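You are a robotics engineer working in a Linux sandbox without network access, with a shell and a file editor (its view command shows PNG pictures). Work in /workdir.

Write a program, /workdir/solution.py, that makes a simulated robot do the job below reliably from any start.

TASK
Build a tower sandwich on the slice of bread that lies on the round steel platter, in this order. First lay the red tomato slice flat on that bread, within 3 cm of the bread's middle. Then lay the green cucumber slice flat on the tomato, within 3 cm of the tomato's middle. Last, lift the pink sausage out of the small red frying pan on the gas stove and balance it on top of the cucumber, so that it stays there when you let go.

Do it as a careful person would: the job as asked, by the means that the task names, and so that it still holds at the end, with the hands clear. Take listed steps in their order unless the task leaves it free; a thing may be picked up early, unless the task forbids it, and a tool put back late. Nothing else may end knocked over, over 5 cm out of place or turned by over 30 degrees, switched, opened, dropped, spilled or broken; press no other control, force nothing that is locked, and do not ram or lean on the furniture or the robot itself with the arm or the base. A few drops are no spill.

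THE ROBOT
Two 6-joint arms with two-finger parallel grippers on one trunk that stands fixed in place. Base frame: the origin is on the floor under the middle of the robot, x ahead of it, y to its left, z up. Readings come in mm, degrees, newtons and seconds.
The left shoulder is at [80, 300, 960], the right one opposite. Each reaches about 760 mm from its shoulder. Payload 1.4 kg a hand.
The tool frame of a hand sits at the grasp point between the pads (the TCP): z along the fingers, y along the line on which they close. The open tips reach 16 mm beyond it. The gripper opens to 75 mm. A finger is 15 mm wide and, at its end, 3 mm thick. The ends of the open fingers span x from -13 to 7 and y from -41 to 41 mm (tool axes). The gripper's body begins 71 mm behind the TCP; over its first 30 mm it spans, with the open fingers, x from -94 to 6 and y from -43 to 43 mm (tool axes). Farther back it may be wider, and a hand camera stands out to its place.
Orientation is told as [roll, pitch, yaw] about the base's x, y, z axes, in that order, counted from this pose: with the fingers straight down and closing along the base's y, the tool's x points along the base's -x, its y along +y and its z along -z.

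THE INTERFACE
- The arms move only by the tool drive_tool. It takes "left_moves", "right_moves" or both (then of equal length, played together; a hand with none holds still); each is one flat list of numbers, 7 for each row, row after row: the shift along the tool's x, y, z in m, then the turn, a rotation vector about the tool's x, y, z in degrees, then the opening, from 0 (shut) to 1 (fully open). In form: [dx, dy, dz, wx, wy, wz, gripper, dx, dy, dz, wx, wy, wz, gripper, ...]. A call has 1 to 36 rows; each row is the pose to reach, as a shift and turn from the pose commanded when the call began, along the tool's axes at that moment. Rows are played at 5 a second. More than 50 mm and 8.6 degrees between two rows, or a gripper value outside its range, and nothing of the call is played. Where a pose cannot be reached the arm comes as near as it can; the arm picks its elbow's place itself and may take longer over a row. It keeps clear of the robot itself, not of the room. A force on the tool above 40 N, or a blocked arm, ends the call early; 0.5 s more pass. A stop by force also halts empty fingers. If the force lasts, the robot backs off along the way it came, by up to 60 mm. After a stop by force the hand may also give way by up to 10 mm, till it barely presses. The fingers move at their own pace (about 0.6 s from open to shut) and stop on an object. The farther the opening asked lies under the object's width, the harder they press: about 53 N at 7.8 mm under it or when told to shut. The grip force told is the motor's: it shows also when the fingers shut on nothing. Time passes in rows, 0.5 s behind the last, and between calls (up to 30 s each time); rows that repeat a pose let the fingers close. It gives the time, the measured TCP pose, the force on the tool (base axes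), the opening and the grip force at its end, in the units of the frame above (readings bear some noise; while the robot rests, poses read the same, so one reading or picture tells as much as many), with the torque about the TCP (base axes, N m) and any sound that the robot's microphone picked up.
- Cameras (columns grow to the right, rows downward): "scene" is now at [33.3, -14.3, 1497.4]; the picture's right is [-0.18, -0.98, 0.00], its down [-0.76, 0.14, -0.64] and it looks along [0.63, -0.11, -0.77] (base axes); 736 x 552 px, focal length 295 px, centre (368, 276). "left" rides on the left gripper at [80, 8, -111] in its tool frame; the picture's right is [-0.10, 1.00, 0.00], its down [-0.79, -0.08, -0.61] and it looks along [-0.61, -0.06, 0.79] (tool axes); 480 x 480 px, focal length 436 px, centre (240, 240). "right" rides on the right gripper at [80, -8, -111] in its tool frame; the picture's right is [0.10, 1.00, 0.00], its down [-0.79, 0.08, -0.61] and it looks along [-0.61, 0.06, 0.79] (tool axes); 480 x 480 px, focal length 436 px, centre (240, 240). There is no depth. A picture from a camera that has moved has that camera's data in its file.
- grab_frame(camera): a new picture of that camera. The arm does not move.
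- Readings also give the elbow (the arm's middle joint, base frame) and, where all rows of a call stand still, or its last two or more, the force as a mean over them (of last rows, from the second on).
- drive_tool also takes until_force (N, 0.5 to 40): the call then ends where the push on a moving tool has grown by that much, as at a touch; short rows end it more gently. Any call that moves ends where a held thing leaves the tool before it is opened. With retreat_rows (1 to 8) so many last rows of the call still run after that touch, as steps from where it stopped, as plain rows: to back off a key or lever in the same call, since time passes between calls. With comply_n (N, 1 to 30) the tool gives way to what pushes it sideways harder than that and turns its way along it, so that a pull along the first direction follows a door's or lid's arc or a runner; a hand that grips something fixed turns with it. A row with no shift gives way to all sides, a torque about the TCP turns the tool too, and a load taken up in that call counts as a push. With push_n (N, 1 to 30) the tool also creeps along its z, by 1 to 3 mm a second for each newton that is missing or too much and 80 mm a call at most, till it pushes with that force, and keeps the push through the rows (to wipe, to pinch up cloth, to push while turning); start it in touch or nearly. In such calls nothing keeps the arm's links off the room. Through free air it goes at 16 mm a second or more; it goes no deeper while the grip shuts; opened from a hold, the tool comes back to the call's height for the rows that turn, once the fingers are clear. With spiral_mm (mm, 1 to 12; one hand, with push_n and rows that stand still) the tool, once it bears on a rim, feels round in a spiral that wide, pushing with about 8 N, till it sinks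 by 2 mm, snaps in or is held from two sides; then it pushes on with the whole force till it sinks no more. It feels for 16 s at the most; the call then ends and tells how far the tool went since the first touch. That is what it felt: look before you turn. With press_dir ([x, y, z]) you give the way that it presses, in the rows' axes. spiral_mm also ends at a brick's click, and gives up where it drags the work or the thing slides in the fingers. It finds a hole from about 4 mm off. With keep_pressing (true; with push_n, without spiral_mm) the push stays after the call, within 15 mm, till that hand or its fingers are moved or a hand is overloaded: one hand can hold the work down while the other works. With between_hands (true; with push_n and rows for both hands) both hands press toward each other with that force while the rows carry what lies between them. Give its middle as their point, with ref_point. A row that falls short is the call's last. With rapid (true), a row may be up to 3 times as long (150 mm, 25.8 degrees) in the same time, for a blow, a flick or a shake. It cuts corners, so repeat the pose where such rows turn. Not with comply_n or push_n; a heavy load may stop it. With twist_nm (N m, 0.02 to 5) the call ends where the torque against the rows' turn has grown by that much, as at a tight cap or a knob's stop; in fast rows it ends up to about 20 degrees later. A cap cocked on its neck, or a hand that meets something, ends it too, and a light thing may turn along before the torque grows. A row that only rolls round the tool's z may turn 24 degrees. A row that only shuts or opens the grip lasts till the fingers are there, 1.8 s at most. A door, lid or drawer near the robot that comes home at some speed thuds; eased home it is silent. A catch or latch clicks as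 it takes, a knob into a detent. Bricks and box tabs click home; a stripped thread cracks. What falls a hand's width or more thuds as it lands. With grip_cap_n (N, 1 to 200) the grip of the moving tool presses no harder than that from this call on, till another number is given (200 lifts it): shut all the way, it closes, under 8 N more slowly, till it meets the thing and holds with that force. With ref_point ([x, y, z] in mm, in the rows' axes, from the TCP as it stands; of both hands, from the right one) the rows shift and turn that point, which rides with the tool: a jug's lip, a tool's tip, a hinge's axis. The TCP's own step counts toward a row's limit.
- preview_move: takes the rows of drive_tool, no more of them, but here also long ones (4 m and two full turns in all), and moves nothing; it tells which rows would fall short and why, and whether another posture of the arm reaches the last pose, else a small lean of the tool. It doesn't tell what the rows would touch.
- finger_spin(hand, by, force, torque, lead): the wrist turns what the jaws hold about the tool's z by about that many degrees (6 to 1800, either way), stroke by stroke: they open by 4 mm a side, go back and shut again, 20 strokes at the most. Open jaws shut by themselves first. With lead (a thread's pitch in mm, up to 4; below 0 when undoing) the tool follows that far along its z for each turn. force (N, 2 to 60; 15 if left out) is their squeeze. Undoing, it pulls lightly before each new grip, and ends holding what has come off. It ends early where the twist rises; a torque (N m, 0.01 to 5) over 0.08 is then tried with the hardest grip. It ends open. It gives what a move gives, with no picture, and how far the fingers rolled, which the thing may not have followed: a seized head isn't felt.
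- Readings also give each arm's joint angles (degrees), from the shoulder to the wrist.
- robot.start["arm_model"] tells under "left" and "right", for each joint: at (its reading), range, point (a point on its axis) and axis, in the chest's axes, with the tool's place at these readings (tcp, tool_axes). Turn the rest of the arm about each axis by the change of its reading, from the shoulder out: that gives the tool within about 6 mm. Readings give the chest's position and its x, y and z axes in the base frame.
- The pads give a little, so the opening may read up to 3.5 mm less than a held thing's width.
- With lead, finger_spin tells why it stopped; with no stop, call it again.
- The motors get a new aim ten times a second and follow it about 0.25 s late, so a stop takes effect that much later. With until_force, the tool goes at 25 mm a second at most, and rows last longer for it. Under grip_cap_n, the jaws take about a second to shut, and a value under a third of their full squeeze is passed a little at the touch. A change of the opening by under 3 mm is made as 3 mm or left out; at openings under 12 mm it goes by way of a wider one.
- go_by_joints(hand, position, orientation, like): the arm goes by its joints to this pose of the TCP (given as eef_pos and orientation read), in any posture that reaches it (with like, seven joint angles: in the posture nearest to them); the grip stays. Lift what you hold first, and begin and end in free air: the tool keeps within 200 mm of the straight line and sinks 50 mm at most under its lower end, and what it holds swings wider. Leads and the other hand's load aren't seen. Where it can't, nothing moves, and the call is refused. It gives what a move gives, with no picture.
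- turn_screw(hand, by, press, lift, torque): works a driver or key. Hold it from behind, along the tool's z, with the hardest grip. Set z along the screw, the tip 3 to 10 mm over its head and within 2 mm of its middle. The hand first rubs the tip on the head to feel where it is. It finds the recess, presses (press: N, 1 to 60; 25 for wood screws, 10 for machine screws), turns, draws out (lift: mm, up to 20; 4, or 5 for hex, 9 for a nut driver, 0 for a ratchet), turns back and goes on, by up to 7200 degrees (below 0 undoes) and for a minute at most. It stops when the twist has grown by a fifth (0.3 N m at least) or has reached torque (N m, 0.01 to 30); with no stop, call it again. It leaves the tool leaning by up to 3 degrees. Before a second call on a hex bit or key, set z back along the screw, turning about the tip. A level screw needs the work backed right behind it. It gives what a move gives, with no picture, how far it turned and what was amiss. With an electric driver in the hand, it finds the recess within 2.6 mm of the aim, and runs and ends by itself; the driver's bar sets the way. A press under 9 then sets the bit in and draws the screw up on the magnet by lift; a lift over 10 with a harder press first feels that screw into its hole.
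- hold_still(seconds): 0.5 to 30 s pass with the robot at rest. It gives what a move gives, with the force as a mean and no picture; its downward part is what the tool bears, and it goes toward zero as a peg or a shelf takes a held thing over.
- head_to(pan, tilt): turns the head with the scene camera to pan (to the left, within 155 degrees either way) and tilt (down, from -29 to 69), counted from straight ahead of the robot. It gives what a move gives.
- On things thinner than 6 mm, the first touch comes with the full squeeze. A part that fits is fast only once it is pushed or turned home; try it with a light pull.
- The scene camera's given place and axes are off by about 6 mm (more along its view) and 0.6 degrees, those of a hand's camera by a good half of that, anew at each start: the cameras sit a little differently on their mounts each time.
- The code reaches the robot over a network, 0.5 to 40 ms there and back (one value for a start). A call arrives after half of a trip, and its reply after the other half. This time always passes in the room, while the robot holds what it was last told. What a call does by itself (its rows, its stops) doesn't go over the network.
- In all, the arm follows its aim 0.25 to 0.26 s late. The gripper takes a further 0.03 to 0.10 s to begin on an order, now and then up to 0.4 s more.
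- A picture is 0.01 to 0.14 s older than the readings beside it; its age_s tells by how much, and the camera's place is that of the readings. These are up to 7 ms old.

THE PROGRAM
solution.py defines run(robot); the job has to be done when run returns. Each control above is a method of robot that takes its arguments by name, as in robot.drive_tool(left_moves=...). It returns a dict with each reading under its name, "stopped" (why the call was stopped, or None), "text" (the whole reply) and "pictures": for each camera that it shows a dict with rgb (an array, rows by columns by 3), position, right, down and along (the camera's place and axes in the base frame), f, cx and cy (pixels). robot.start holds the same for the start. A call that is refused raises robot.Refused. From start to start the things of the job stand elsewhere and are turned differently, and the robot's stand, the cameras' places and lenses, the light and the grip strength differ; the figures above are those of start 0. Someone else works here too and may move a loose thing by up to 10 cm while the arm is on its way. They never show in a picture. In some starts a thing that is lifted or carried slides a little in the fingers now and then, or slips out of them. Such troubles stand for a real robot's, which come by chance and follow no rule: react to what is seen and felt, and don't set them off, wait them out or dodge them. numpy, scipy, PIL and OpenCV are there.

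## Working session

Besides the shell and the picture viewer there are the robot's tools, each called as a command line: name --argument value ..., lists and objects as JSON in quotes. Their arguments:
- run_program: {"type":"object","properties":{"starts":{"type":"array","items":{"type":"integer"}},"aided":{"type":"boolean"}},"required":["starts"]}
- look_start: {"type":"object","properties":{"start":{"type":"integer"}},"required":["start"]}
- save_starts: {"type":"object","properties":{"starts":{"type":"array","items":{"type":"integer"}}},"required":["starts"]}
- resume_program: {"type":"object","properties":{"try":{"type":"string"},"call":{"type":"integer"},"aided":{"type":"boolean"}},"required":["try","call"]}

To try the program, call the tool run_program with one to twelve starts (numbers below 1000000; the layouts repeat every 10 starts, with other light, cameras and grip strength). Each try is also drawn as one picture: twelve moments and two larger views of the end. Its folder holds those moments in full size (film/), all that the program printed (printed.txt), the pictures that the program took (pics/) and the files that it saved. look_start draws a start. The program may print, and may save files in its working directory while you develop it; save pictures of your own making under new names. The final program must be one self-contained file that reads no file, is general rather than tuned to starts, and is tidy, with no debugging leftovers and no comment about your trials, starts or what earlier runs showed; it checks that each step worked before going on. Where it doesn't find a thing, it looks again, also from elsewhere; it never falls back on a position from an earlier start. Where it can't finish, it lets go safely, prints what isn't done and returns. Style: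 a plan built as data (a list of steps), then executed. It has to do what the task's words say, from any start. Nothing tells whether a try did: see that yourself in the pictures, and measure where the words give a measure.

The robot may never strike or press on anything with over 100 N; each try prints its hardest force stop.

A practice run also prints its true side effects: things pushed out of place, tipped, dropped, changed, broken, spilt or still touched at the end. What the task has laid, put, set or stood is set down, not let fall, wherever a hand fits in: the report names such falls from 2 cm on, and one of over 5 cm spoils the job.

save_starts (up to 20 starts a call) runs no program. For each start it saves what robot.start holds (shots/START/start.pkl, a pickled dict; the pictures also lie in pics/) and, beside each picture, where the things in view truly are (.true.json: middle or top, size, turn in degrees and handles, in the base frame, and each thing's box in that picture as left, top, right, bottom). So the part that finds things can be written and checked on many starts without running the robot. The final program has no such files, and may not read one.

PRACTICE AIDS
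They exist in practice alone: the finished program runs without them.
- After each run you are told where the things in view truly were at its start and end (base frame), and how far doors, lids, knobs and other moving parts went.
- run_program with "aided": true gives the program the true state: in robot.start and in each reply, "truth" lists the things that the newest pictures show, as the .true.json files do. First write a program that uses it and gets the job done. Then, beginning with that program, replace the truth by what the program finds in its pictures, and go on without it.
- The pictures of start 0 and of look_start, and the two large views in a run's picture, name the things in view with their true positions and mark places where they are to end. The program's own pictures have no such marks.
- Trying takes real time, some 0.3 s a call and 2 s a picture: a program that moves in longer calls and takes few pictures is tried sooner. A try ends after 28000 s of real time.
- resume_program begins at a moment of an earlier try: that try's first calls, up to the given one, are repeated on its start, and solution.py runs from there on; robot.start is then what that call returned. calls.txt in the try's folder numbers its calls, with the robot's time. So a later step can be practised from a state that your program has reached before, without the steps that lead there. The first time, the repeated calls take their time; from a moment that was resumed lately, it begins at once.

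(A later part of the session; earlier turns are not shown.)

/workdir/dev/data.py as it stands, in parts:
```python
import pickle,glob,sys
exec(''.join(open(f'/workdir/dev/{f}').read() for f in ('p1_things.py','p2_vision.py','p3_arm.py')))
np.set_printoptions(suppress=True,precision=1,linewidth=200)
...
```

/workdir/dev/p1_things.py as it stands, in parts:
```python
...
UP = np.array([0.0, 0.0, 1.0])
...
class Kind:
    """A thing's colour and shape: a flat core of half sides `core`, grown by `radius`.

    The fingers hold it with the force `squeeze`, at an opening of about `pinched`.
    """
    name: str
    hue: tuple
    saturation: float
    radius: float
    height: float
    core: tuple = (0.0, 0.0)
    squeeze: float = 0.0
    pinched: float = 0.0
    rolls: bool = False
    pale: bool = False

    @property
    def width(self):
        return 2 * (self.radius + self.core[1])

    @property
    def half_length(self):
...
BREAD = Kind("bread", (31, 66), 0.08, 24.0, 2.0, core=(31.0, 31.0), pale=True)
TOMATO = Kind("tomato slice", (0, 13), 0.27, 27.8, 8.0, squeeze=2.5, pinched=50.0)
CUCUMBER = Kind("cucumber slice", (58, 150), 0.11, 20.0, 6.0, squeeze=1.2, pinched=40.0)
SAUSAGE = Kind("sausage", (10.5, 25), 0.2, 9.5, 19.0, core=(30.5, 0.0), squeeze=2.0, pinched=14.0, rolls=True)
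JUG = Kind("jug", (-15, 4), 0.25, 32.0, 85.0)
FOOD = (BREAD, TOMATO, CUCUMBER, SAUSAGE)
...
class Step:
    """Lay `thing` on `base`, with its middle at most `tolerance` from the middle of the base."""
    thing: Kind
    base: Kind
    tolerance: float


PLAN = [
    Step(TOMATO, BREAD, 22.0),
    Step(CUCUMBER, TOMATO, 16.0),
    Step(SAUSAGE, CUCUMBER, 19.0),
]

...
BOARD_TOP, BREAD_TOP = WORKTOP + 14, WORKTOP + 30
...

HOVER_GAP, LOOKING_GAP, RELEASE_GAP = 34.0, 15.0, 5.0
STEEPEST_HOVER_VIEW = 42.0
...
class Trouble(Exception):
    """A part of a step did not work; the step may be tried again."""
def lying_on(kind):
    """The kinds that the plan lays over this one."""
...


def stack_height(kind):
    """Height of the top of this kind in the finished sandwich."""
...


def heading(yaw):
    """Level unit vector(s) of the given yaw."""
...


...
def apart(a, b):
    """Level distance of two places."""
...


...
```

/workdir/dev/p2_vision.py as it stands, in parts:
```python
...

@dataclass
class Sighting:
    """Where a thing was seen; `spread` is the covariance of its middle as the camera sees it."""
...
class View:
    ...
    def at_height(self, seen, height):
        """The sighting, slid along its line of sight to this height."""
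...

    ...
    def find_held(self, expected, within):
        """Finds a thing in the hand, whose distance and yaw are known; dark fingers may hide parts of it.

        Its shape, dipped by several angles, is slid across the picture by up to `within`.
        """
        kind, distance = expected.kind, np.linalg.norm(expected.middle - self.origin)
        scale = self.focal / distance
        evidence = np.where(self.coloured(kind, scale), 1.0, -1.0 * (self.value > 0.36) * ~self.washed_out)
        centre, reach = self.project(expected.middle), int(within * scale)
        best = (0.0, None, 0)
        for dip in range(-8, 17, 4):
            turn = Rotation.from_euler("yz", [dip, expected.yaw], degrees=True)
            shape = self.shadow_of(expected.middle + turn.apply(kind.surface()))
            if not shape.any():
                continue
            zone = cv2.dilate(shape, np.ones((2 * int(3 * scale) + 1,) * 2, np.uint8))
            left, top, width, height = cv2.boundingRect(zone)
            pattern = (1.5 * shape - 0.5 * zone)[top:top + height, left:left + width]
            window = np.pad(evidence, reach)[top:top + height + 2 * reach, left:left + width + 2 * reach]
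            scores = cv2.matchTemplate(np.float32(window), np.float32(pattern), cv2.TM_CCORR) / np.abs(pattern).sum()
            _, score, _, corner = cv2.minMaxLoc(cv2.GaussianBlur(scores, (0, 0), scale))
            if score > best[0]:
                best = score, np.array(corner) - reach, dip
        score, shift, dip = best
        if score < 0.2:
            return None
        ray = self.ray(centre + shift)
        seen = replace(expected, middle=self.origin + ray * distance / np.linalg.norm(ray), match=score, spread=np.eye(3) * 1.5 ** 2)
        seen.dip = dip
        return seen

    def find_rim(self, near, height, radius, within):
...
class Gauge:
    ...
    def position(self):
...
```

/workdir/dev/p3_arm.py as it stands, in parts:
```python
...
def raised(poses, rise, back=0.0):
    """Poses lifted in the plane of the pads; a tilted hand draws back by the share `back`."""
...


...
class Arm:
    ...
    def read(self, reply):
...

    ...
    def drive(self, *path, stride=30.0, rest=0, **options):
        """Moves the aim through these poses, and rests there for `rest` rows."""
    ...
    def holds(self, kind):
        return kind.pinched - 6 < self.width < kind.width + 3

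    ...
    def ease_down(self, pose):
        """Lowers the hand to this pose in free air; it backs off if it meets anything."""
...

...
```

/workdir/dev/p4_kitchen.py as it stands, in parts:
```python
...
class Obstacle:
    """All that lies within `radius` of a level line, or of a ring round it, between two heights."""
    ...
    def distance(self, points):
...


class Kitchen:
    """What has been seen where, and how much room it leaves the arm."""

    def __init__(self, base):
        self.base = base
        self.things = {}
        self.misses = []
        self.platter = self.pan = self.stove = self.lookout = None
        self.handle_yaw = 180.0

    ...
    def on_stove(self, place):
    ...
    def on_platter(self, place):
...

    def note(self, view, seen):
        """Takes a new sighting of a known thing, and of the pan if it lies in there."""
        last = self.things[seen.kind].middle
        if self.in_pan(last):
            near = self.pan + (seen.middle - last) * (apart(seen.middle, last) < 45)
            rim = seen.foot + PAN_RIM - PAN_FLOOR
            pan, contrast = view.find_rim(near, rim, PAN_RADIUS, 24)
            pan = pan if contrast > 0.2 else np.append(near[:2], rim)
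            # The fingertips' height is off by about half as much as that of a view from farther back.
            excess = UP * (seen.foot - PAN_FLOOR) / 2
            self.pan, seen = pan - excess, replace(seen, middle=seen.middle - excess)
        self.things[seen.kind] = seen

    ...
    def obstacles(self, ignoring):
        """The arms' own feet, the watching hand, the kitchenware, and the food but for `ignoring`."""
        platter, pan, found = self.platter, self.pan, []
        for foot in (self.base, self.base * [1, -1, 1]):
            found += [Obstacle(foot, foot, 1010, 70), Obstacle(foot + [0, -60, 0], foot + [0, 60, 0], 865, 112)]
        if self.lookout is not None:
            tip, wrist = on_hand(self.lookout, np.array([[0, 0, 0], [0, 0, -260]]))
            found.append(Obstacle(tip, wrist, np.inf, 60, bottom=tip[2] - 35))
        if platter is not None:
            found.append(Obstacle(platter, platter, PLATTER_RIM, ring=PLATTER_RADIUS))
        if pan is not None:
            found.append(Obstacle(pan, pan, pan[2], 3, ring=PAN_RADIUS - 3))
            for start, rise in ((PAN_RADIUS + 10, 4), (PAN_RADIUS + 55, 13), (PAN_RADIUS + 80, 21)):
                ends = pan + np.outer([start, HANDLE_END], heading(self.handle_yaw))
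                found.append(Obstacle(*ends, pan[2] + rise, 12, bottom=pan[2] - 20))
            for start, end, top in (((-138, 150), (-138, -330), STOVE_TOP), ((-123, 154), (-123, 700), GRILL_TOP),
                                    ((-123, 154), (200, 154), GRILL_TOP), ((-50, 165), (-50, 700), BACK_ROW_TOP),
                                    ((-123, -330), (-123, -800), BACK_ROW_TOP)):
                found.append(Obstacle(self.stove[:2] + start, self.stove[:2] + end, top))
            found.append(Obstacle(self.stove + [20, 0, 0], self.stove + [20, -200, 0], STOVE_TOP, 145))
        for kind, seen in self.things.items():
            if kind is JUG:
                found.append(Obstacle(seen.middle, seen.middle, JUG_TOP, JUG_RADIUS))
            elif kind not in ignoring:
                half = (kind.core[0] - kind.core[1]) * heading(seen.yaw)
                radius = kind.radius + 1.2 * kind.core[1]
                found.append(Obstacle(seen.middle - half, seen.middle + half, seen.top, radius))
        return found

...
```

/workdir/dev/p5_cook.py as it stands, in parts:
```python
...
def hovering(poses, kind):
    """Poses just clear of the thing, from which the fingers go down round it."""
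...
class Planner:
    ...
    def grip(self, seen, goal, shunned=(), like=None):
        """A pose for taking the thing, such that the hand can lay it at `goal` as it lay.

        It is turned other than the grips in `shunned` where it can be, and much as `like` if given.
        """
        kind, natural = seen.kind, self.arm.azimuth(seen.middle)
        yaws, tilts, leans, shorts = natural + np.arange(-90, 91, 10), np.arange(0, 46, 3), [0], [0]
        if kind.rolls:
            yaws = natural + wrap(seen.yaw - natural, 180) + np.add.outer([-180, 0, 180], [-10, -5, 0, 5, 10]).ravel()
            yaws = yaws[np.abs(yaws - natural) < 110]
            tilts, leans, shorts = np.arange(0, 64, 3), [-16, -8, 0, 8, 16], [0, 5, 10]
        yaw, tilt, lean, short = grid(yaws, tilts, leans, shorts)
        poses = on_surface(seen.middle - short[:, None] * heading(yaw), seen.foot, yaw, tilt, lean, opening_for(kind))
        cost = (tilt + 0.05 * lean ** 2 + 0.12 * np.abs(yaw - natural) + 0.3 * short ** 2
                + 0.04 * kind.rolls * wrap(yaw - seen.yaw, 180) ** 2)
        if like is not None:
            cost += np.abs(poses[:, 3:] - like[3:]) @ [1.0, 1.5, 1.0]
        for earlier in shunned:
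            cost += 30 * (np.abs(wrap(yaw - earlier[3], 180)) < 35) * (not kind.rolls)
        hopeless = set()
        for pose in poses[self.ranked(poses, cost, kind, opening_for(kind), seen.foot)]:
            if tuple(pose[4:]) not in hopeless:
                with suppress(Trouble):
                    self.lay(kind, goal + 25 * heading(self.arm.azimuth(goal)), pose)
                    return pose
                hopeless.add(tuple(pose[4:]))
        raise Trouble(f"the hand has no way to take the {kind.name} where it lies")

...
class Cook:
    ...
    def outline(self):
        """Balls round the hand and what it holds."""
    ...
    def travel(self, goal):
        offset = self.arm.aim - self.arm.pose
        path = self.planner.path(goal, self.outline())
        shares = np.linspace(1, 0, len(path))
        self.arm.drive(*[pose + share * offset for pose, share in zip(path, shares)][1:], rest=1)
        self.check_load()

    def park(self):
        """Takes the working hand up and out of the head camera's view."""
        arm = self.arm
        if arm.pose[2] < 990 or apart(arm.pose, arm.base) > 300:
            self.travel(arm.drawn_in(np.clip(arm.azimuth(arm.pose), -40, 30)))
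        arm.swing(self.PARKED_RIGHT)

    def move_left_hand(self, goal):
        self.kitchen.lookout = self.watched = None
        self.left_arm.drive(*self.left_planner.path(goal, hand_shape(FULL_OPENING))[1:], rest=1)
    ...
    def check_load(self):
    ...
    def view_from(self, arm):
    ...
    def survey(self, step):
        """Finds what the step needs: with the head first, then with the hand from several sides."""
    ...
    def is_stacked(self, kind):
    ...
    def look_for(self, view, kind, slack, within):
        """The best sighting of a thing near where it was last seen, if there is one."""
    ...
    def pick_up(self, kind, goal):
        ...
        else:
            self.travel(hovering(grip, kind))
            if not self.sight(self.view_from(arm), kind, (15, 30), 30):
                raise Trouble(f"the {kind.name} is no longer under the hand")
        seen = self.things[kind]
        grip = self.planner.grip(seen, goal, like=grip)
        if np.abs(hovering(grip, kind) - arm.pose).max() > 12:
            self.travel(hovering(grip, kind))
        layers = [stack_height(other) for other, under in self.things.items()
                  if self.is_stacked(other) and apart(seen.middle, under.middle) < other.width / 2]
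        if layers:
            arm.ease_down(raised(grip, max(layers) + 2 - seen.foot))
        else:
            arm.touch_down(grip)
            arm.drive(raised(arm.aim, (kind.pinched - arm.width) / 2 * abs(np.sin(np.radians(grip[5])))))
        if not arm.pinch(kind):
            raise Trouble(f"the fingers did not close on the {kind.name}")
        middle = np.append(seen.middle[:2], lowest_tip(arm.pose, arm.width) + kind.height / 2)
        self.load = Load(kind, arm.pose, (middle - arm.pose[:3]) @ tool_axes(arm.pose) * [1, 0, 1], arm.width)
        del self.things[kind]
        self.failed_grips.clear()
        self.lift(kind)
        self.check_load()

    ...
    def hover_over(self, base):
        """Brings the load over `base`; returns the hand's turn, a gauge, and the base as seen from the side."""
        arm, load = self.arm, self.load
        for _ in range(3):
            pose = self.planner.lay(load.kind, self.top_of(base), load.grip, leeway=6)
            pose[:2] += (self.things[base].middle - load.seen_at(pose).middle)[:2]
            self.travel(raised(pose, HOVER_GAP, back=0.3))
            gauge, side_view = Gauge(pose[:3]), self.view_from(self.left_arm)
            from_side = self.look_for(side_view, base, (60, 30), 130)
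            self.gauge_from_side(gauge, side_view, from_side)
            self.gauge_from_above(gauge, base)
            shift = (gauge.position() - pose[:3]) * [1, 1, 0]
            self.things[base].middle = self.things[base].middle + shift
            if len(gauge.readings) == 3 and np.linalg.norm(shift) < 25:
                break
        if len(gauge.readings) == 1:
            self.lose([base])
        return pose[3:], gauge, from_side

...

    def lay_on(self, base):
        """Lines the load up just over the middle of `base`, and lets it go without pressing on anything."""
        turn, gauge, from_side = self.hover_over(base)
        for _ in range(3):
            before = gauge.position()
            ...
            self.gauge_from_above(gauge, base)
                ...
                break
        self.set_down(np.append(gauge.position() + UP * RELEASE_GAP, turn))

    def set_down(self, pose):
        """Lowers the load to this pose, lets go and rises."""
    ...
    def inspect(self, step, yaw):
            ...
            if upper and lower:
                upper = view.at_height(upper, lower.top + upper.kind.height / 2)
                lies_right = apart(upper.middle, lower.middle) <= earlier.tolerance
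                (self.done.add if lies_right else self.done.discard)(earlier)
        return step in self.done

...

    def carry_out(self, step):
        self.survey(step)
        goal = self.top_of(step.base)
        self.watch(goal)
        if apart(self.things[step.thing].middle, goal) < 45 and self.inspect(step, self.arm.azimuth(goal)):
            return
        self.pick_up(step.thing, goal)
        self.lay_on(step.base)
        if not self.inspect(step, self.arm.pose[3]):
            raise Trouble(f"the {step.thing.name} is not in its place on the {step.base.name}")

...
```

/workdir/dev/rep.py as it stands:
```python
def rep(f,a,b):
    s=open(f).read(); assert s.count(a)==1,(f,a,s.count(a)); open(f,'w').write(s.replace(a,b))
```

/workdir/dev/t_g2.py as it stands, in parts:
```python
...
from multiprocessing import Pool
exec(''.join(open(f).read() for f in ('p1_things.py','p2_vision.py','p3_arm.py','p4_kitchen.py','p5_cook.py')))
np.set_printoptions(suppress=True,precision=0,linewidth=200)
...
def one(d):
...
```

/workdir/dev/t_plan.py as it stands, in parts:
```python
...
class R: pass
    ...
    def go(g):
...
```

```bash
cd /workdir/dev; rm t_g2.py; cat > /tmp/ed1.py <<'E'
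import sys; sys.path.insert(0,'/workdir/dev')
from rep import rep
p1,p2,p3,p4,p5=['/workdir/dev/'+f for f in ('p1_things.py','p2_vision.py','p3_arm.py','p4_kitchen.py','p5_cook.py')]
rep(p1,'''    The fingers hold it with the force `squeeze`, at an opening of about `pinched`.
''','''    The fingers hold it with the force `squeeze`.
''')
rep(p1,'''    pinched: float = 0.0
''','')
rep(p1,'squeeze=2.5, pinched=50.0','squeeze=3.0')
rep(p1,'squeeze=1.2, pinched=40.0','squeeze=1.2')
rep(p1,'squeeze=2.0, pinched=14.0, rolls','squeeze=1.6, rolls')
rep(p1,'''    """Lay `thing` on `base`, with its middle at most `tolerance` from the middle of the base."""
    thing: Kind
    base: Kind
    tolerance: float
''','''    """Lay `thing` on `base`, with its middle at most `tolerance` from the middle of the base.

    It is let go `gap` above its base, so that the fingers do not press on the layers beneath.
    """
    thing: Kind
    base: Kind
    tolerance: float
    gap: float
''')
rep(p1,'''    Step(TOMATO, BREAD, 22.0),
    Step(CUCUMBER, TOMATO, 16.0),
    Step(SAUSAGE, CUCUMBER, 19.0),
''','''    Step(TOMATO, BREAD, tolerance=22.0, gap=7.5),
    Step(CUCUMBER, TOMATO, tolerance=16.0, gap=6.0),
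    Step(SAUSAGE, CUCUMBER, tolerance=19.0, gap=5.5),
''')
rep(p1,'HOVER_GAP, LOOKING_GAP, RELEASE_GAP = 34.0, 15.0, 5.0','HOVER_GAP, LOOKING_GAP, RETURN_GAP = 34.0, 15.0, 4.0')
rep(p2,'best = (0.0, None, 0)','best_score, shift = 0.2, None')
rep(p2,'''            if score > best[0]:
                best = score, np.array(corner) - reach, dip
        score, shift, dip = best
        if score < 0.2:
            return None
        ray = self.ray(centre + shift)
        seen = replace(expected, middle=self.origin + ray * distance / np.linalg.norm(ray), match=score, spread=np.eye(3) * 1.5 ** 2)
        seen.dip = dip
        return seen
''','''            if score > best_score:
                best_score, shift = score, np.array(corner) - reach
        if shift is None:
            return None
        ray = self.ray(centre + shift)
        middle = self.origin + ray * distance / np.linalg.norm(ray)
        return replace(expected, middle=middle, match=best_score, spread=np.eye(3) * 1.5 ** 2)
''')
rep(p3,'return kind.pinched - 6 < self.width < kind.width + 3','return 0.4 * kind.width < self.width < kind.width + 3')
rep(p5,'(kind.pinched - arm.width)','(kind.width - arm.width)')
rep(p5,'[-16, -8, 0, 8, 16], [0, 5, 10]','[-16, -8, 0, 8, 16], [-4, 3, 10]')
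rep(p5,'+ 0.3 * short ** 2','+ 0.2 * (short + 4) ** 2')
rep(p4,'''        self.misses = []
''','''        self.misses, self.vacated = [], []
''')
rep(p4,'''    def note(self, view, seen):
''','''    def lies_near(self, kind, place, radius):
        """Whether a part of the thing is known to lie within `radius` of this place."""
        return kind in self.things and outline_of(self.things[kind]).distance(place * [1, 1, 0]) < radius

    def free_spot(self):
        """The roomiest of the places on the board that a thing has been taken from."""
        if not self.vacated:
            raise Trouble("no free spot is known")
        return max(self.vacated, key=lambda spot: min(apart(spot, seen.middle) for seen in self.things.values()))

    def note(self, view, seen):
''')
rep(p4,'''                half = (kind.core[0] - kind.core[1]) * heading(seen.yaw)
                radius = kind.radius + 1.2 * kind.core[1]
                found.append(Obstacle(seen.middle - half, seen.middle + half, seen.top, radius))
''','''                found.append(outline_of(seen))
''')
rep(p4,'''class Kitchen:
''','''def outline_of(seen):
    kind = seen.kind
    half = (kind.core[0] - kind.core[1]) * heading(seen.yaw)
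    return Obstacle(seen.middle - half, seen.middle + half, seen.top, kind.radius + 1.2 * kind.core[1])


class Kitchen:
''')
rep(p5,'''        del self.things[kind]
        self.failed_grips.clear()
''','''        if not (self.kitchen.on_stove(middle) or self.kitchen.on_platter(middle)):
            self.kitchen.vacated.append(middle - UP * kind.height / 2)
        del self.things[kind]
        self.failed_grips.clear()
''')
rep(p5,'''    def lay_on(self, base):
        """Lines the load up just over the middle of `base`, and lets it go without pressing on anything."""
        turn, gauge, from_side = self.hover_over(base)
''','''    def check_base(self, base):
        """Makes sure that `base` has not left the layer beneath it."""
        for step in [step for step in self.done if step.thing is base]:
            view = self.view_from(self.arm)
            upper, lower = (self.look_for(view, kind, (60, 20), 130) for kind in (base, step.base))
            if upper and lower and offset(view, upper, lower) > step.tolerance + 8:
                self.done.discard(step)
                raise Trouble(f"the {base.name} has left the {step.base.name}")

    def lay(self, step):
        """Lines the load up just over the middle of its base, and lets it go without pressing on anything."""
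        base = step.base
        turn, gauge, from_side = self.hover_over(base)
        self.check_base(base)
''')
rep(p5,'''        self.set_down(np.append(gauge.position() + UP * RELEASE_GAP, turn))
''','''        # A round thing tips forward and rolls toward the lower finger as it is let go.
        allowance = step.thing.rolls * (0.35 * turn[2] * heading(turn[0] + 90) - 3 * heading(turn[0]))
        self.set_down(np.append(gauge.position() + allowance + UP * step.gap, turn))

    def put_aside(self):
        """Sets the load down where it was taken or, if that was on the platter, on a free spot."""
        kind, pose = self.load.kind, self.load.grip
        if self.kitchen.on_platter(pose):
            pose = self.planner.lay(kind, self.kitchen.free_spot(), pose, leeway=6)
        self.travel(hovering(pose, kind))
        self.set_down(raised(pose, RETURN_GAP))
''')
rep(p5,'''                upper = view.at_height(upper, lower.top + upper.kind.height / 2)
                lies_right = apart(upper.middle, lower.middle) <= earlier.tolerance
''','''                lies_right = offset(view, upper, lower) <= earlier.tolerance
''')
rep(p5,'''@dataclass
class Load:''','''def offset(view, upper, lower):
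    """How far one thing is seen to lie off the middle of the other, taking it to rest on that one."""
    return apart(view.at_height(upper, lower.top + upper.kind.height / 2).middle, lower.middle)


@dataclass
class Load:''')
rep(p5,'''        offset = self.arm.aim - self.arm.pose
        path = self.planner.path(goal, self.outline())
        shares = np.linspace(1, 0, len(path))
        self.arm.drive(*[pose + share * offset for pose, share in zip(path, shares)][1:], rest=1)
''','''        lag = self.arm.aim - self.arm.pose
        path = self.planner.path(goal, self.outline())
        shares = np.linspace(1, 0, len(path))
        self.arm.drive(*[pose + share * lag for pose, share in zip(path, shares)][1:], rest=1)
''')
rep(p5,'''        self.pick_up(step.thing, goal)
        self.lay_on(step.base)
''','''        for kind in lying_on(step.thing)[::-1]:
            if any(self.kitchen.lies_near(kind, place, step.thing.radius)
                   for place in (goal, self.things[step.thing].middle) if self.kitchen.on_platter(place)):
                self.pick_up(kind, self.kitchen.free_spot())
                self.put_aside()
        self.pick_up(step.thing, goal)
        self.lay(step)
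''')
rep(p5,'''        arm, load = self.arm, self.load
        with suppress(Trouble, self.robot.Refused):
            arm.drive(arm.aim, rest=2)
            self.check_load()
            if load:
                self.travel(hovering(load.grip, load.kind))
                self.set_down(raised(load.grip, RELEASE_GAP))
                return
''','''        arm = self.arm
        with suppress(Trouble, self.robot.Refused):
            arm.drive(arm.aim, rest=2)
            self.check_load()
            if self.load:
                return self.put_aside()
''')
E
python3 /tmp/ed1.py; python3 - <<'E'
import sys; sys.path.insert(0,'/workdir/dev')
exec(''.join(open('/workdir/dev/'+f).read() for f in ('p1_things.py',)))
print([[k.name for k in lying_on(x)] for x in FOOD])
E
cat t_far.py | head -40
```

```text
[['tomato slice', 'cucumber slice', 'sausage'], ['cucumber slice', 'sausage'], ['sausage'], []]
from t_plan import *
for s,err in ((0,(0,0,0)),(4,(12,4,9)),(4,(20,4,9)),(0,(15,-5,5)),(0,(-6,5,-6)),(0,(22,0,-10)),(7,(0,3,7)),(2,(0,0,0)),(8,(0,0,0))):
    c=world(s,np.array(err,float)); P=c.planner; seen=c.things[SAUSAGE]; a=c.arm; a.width=47; t0=time.time()
    for k in (TOMATO,CUCUMBER): c.things[k]=Sighting(k,np.append(c.things[BREAD].middle[:2],stack_height(k)-k.height/2))
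    try:
        g=P.grip(seen,c.top_of(CUCUMBER)); v=P.viewpoint(seen,g[3],c.outline()); a.pose=v; p=P.path(hovering(g,SAUSAGE),c.outline())
        print(s,err,g,'short',((seen.middle-on_hand(g,pinch_point(g[4])[None])[0])@heading(g[3])).round(),'clear',c.kitchen.clearance(g[None],hand_shape(47),FOOD,floor=0).round(),'view',v,'lay',P.lay(SAUSAGE,c.top_of(CUCUMBER),g,6)[3:],f'{time.time()-t0:.1f}')
    except Trouble as e: print(s,err,e)
```

```bash
cd /workdir/dev; cat > /tmp/ed2.py <<'E'
import sys; sys.path.insert(0,'/workdir/dev')
from rep import rep
p1,p2,p3,p4,p5=['/workdir/dev/'+f for f in ('p1_things.py','p2_vision.py','p3_arm.py','p4_kitchen.py','p5_cook.py')]
rep(p5,'''        layers = [stack_height(other) for other, under in self.things.items()
                  if self.is_stacked(other) and apart(seen.middle, under.middle) < other.width / 2]
        if layers:
            arm.ease_down(raised(grip, max(layers) + 2 - seen.foot))
''','''        beneath = [other for other in FOOD[:FOOD.index(kind)] if self.kitchen.lies_near(other, seen.middle, 1)]
        if BREAD in beneath:
            foot = BREAD_TOP + sum(layer.height for layer in beneath[1:])
            arm.ease_down(raised(grip, foot + 2 - seen.foot))
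''')
rep(p5,'''    def carry_out(self, step):
        self.survey(step)
''','''    def carry_out(self, step):
        self.done &= set(PLAN[:PLAN.index(step)])
        self.survey(step)
''')
E
python3 /tmp/ed2.py; python3 t_far.py; ./build.sh
```

```text
0 (0, 0, 0) [ 732. -345.  911.  -36.   57.    8.] short -4.0 clear [11.] view [ 599. -308. 1049.  -16.   40.    0.] lay [34. 57.  8.] 0.9
4 (12, 4, 9) [ 744. -291.  920.  -31.   60.    8.] short -4.0 clear [7.] view [ 584. -262. 1074.  -11.   40.    0.] lay [38. 60.  8.] 1.1
4 (20, 4, 9) [ 751. -294.  924.  -31.   57.   16.] short -4.0 clear [4.] view [ 567. -257. 1091.  -11.   40.    0.] lay [38. 57. 16.] 0.9
0 (15, -5, 5) [ 747. -350.  916.  -31.   60.    8.] short -4.0 clear [7.] view [ 587. -321. 1070.  -11.   40.    0.] lay [34. 60.  8.] 1.1
0 (-6, 5, -6) [ 727. -341.  906.  -36.   54.    8.] short -4.0 clear [14.] view [ 618. -310. 1027.  -16.   40.    0.] lay [34. 54.  8.] 0.9
0 (22, 0, -10) [ 753. -348.  905.  -31.   57.   16.] short -4.0 clear [4.] view [ 619. -320. 1039.  -11.   40.    0.] lay [34. 57. 16.] 0.9
7 (0, 3, 7) [ 684. -293.  920.  -41.   48.    8.] short -4.0 clear [18.] view [ 597. -260. 1012.  -21.   35.    0.] lay [42. 48.  8.] 0.9
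2 (0, 0, 0) [ 637. -349.  914.  -41.   33.    8.] short -4.0 clear [24.] view [ 603. -317.  972.  -41.   35.    0.] lay [42. 33.  8.] 0.9
8 (0, 0, 0) [ 588. -300.  914.  -41.   21.    8.] short -4.0 clear [19.] view [ 553. -268.  965.  -41.   25.    0.] lay [51. 21.  8.] 0.9
1256 ../solution.py
```

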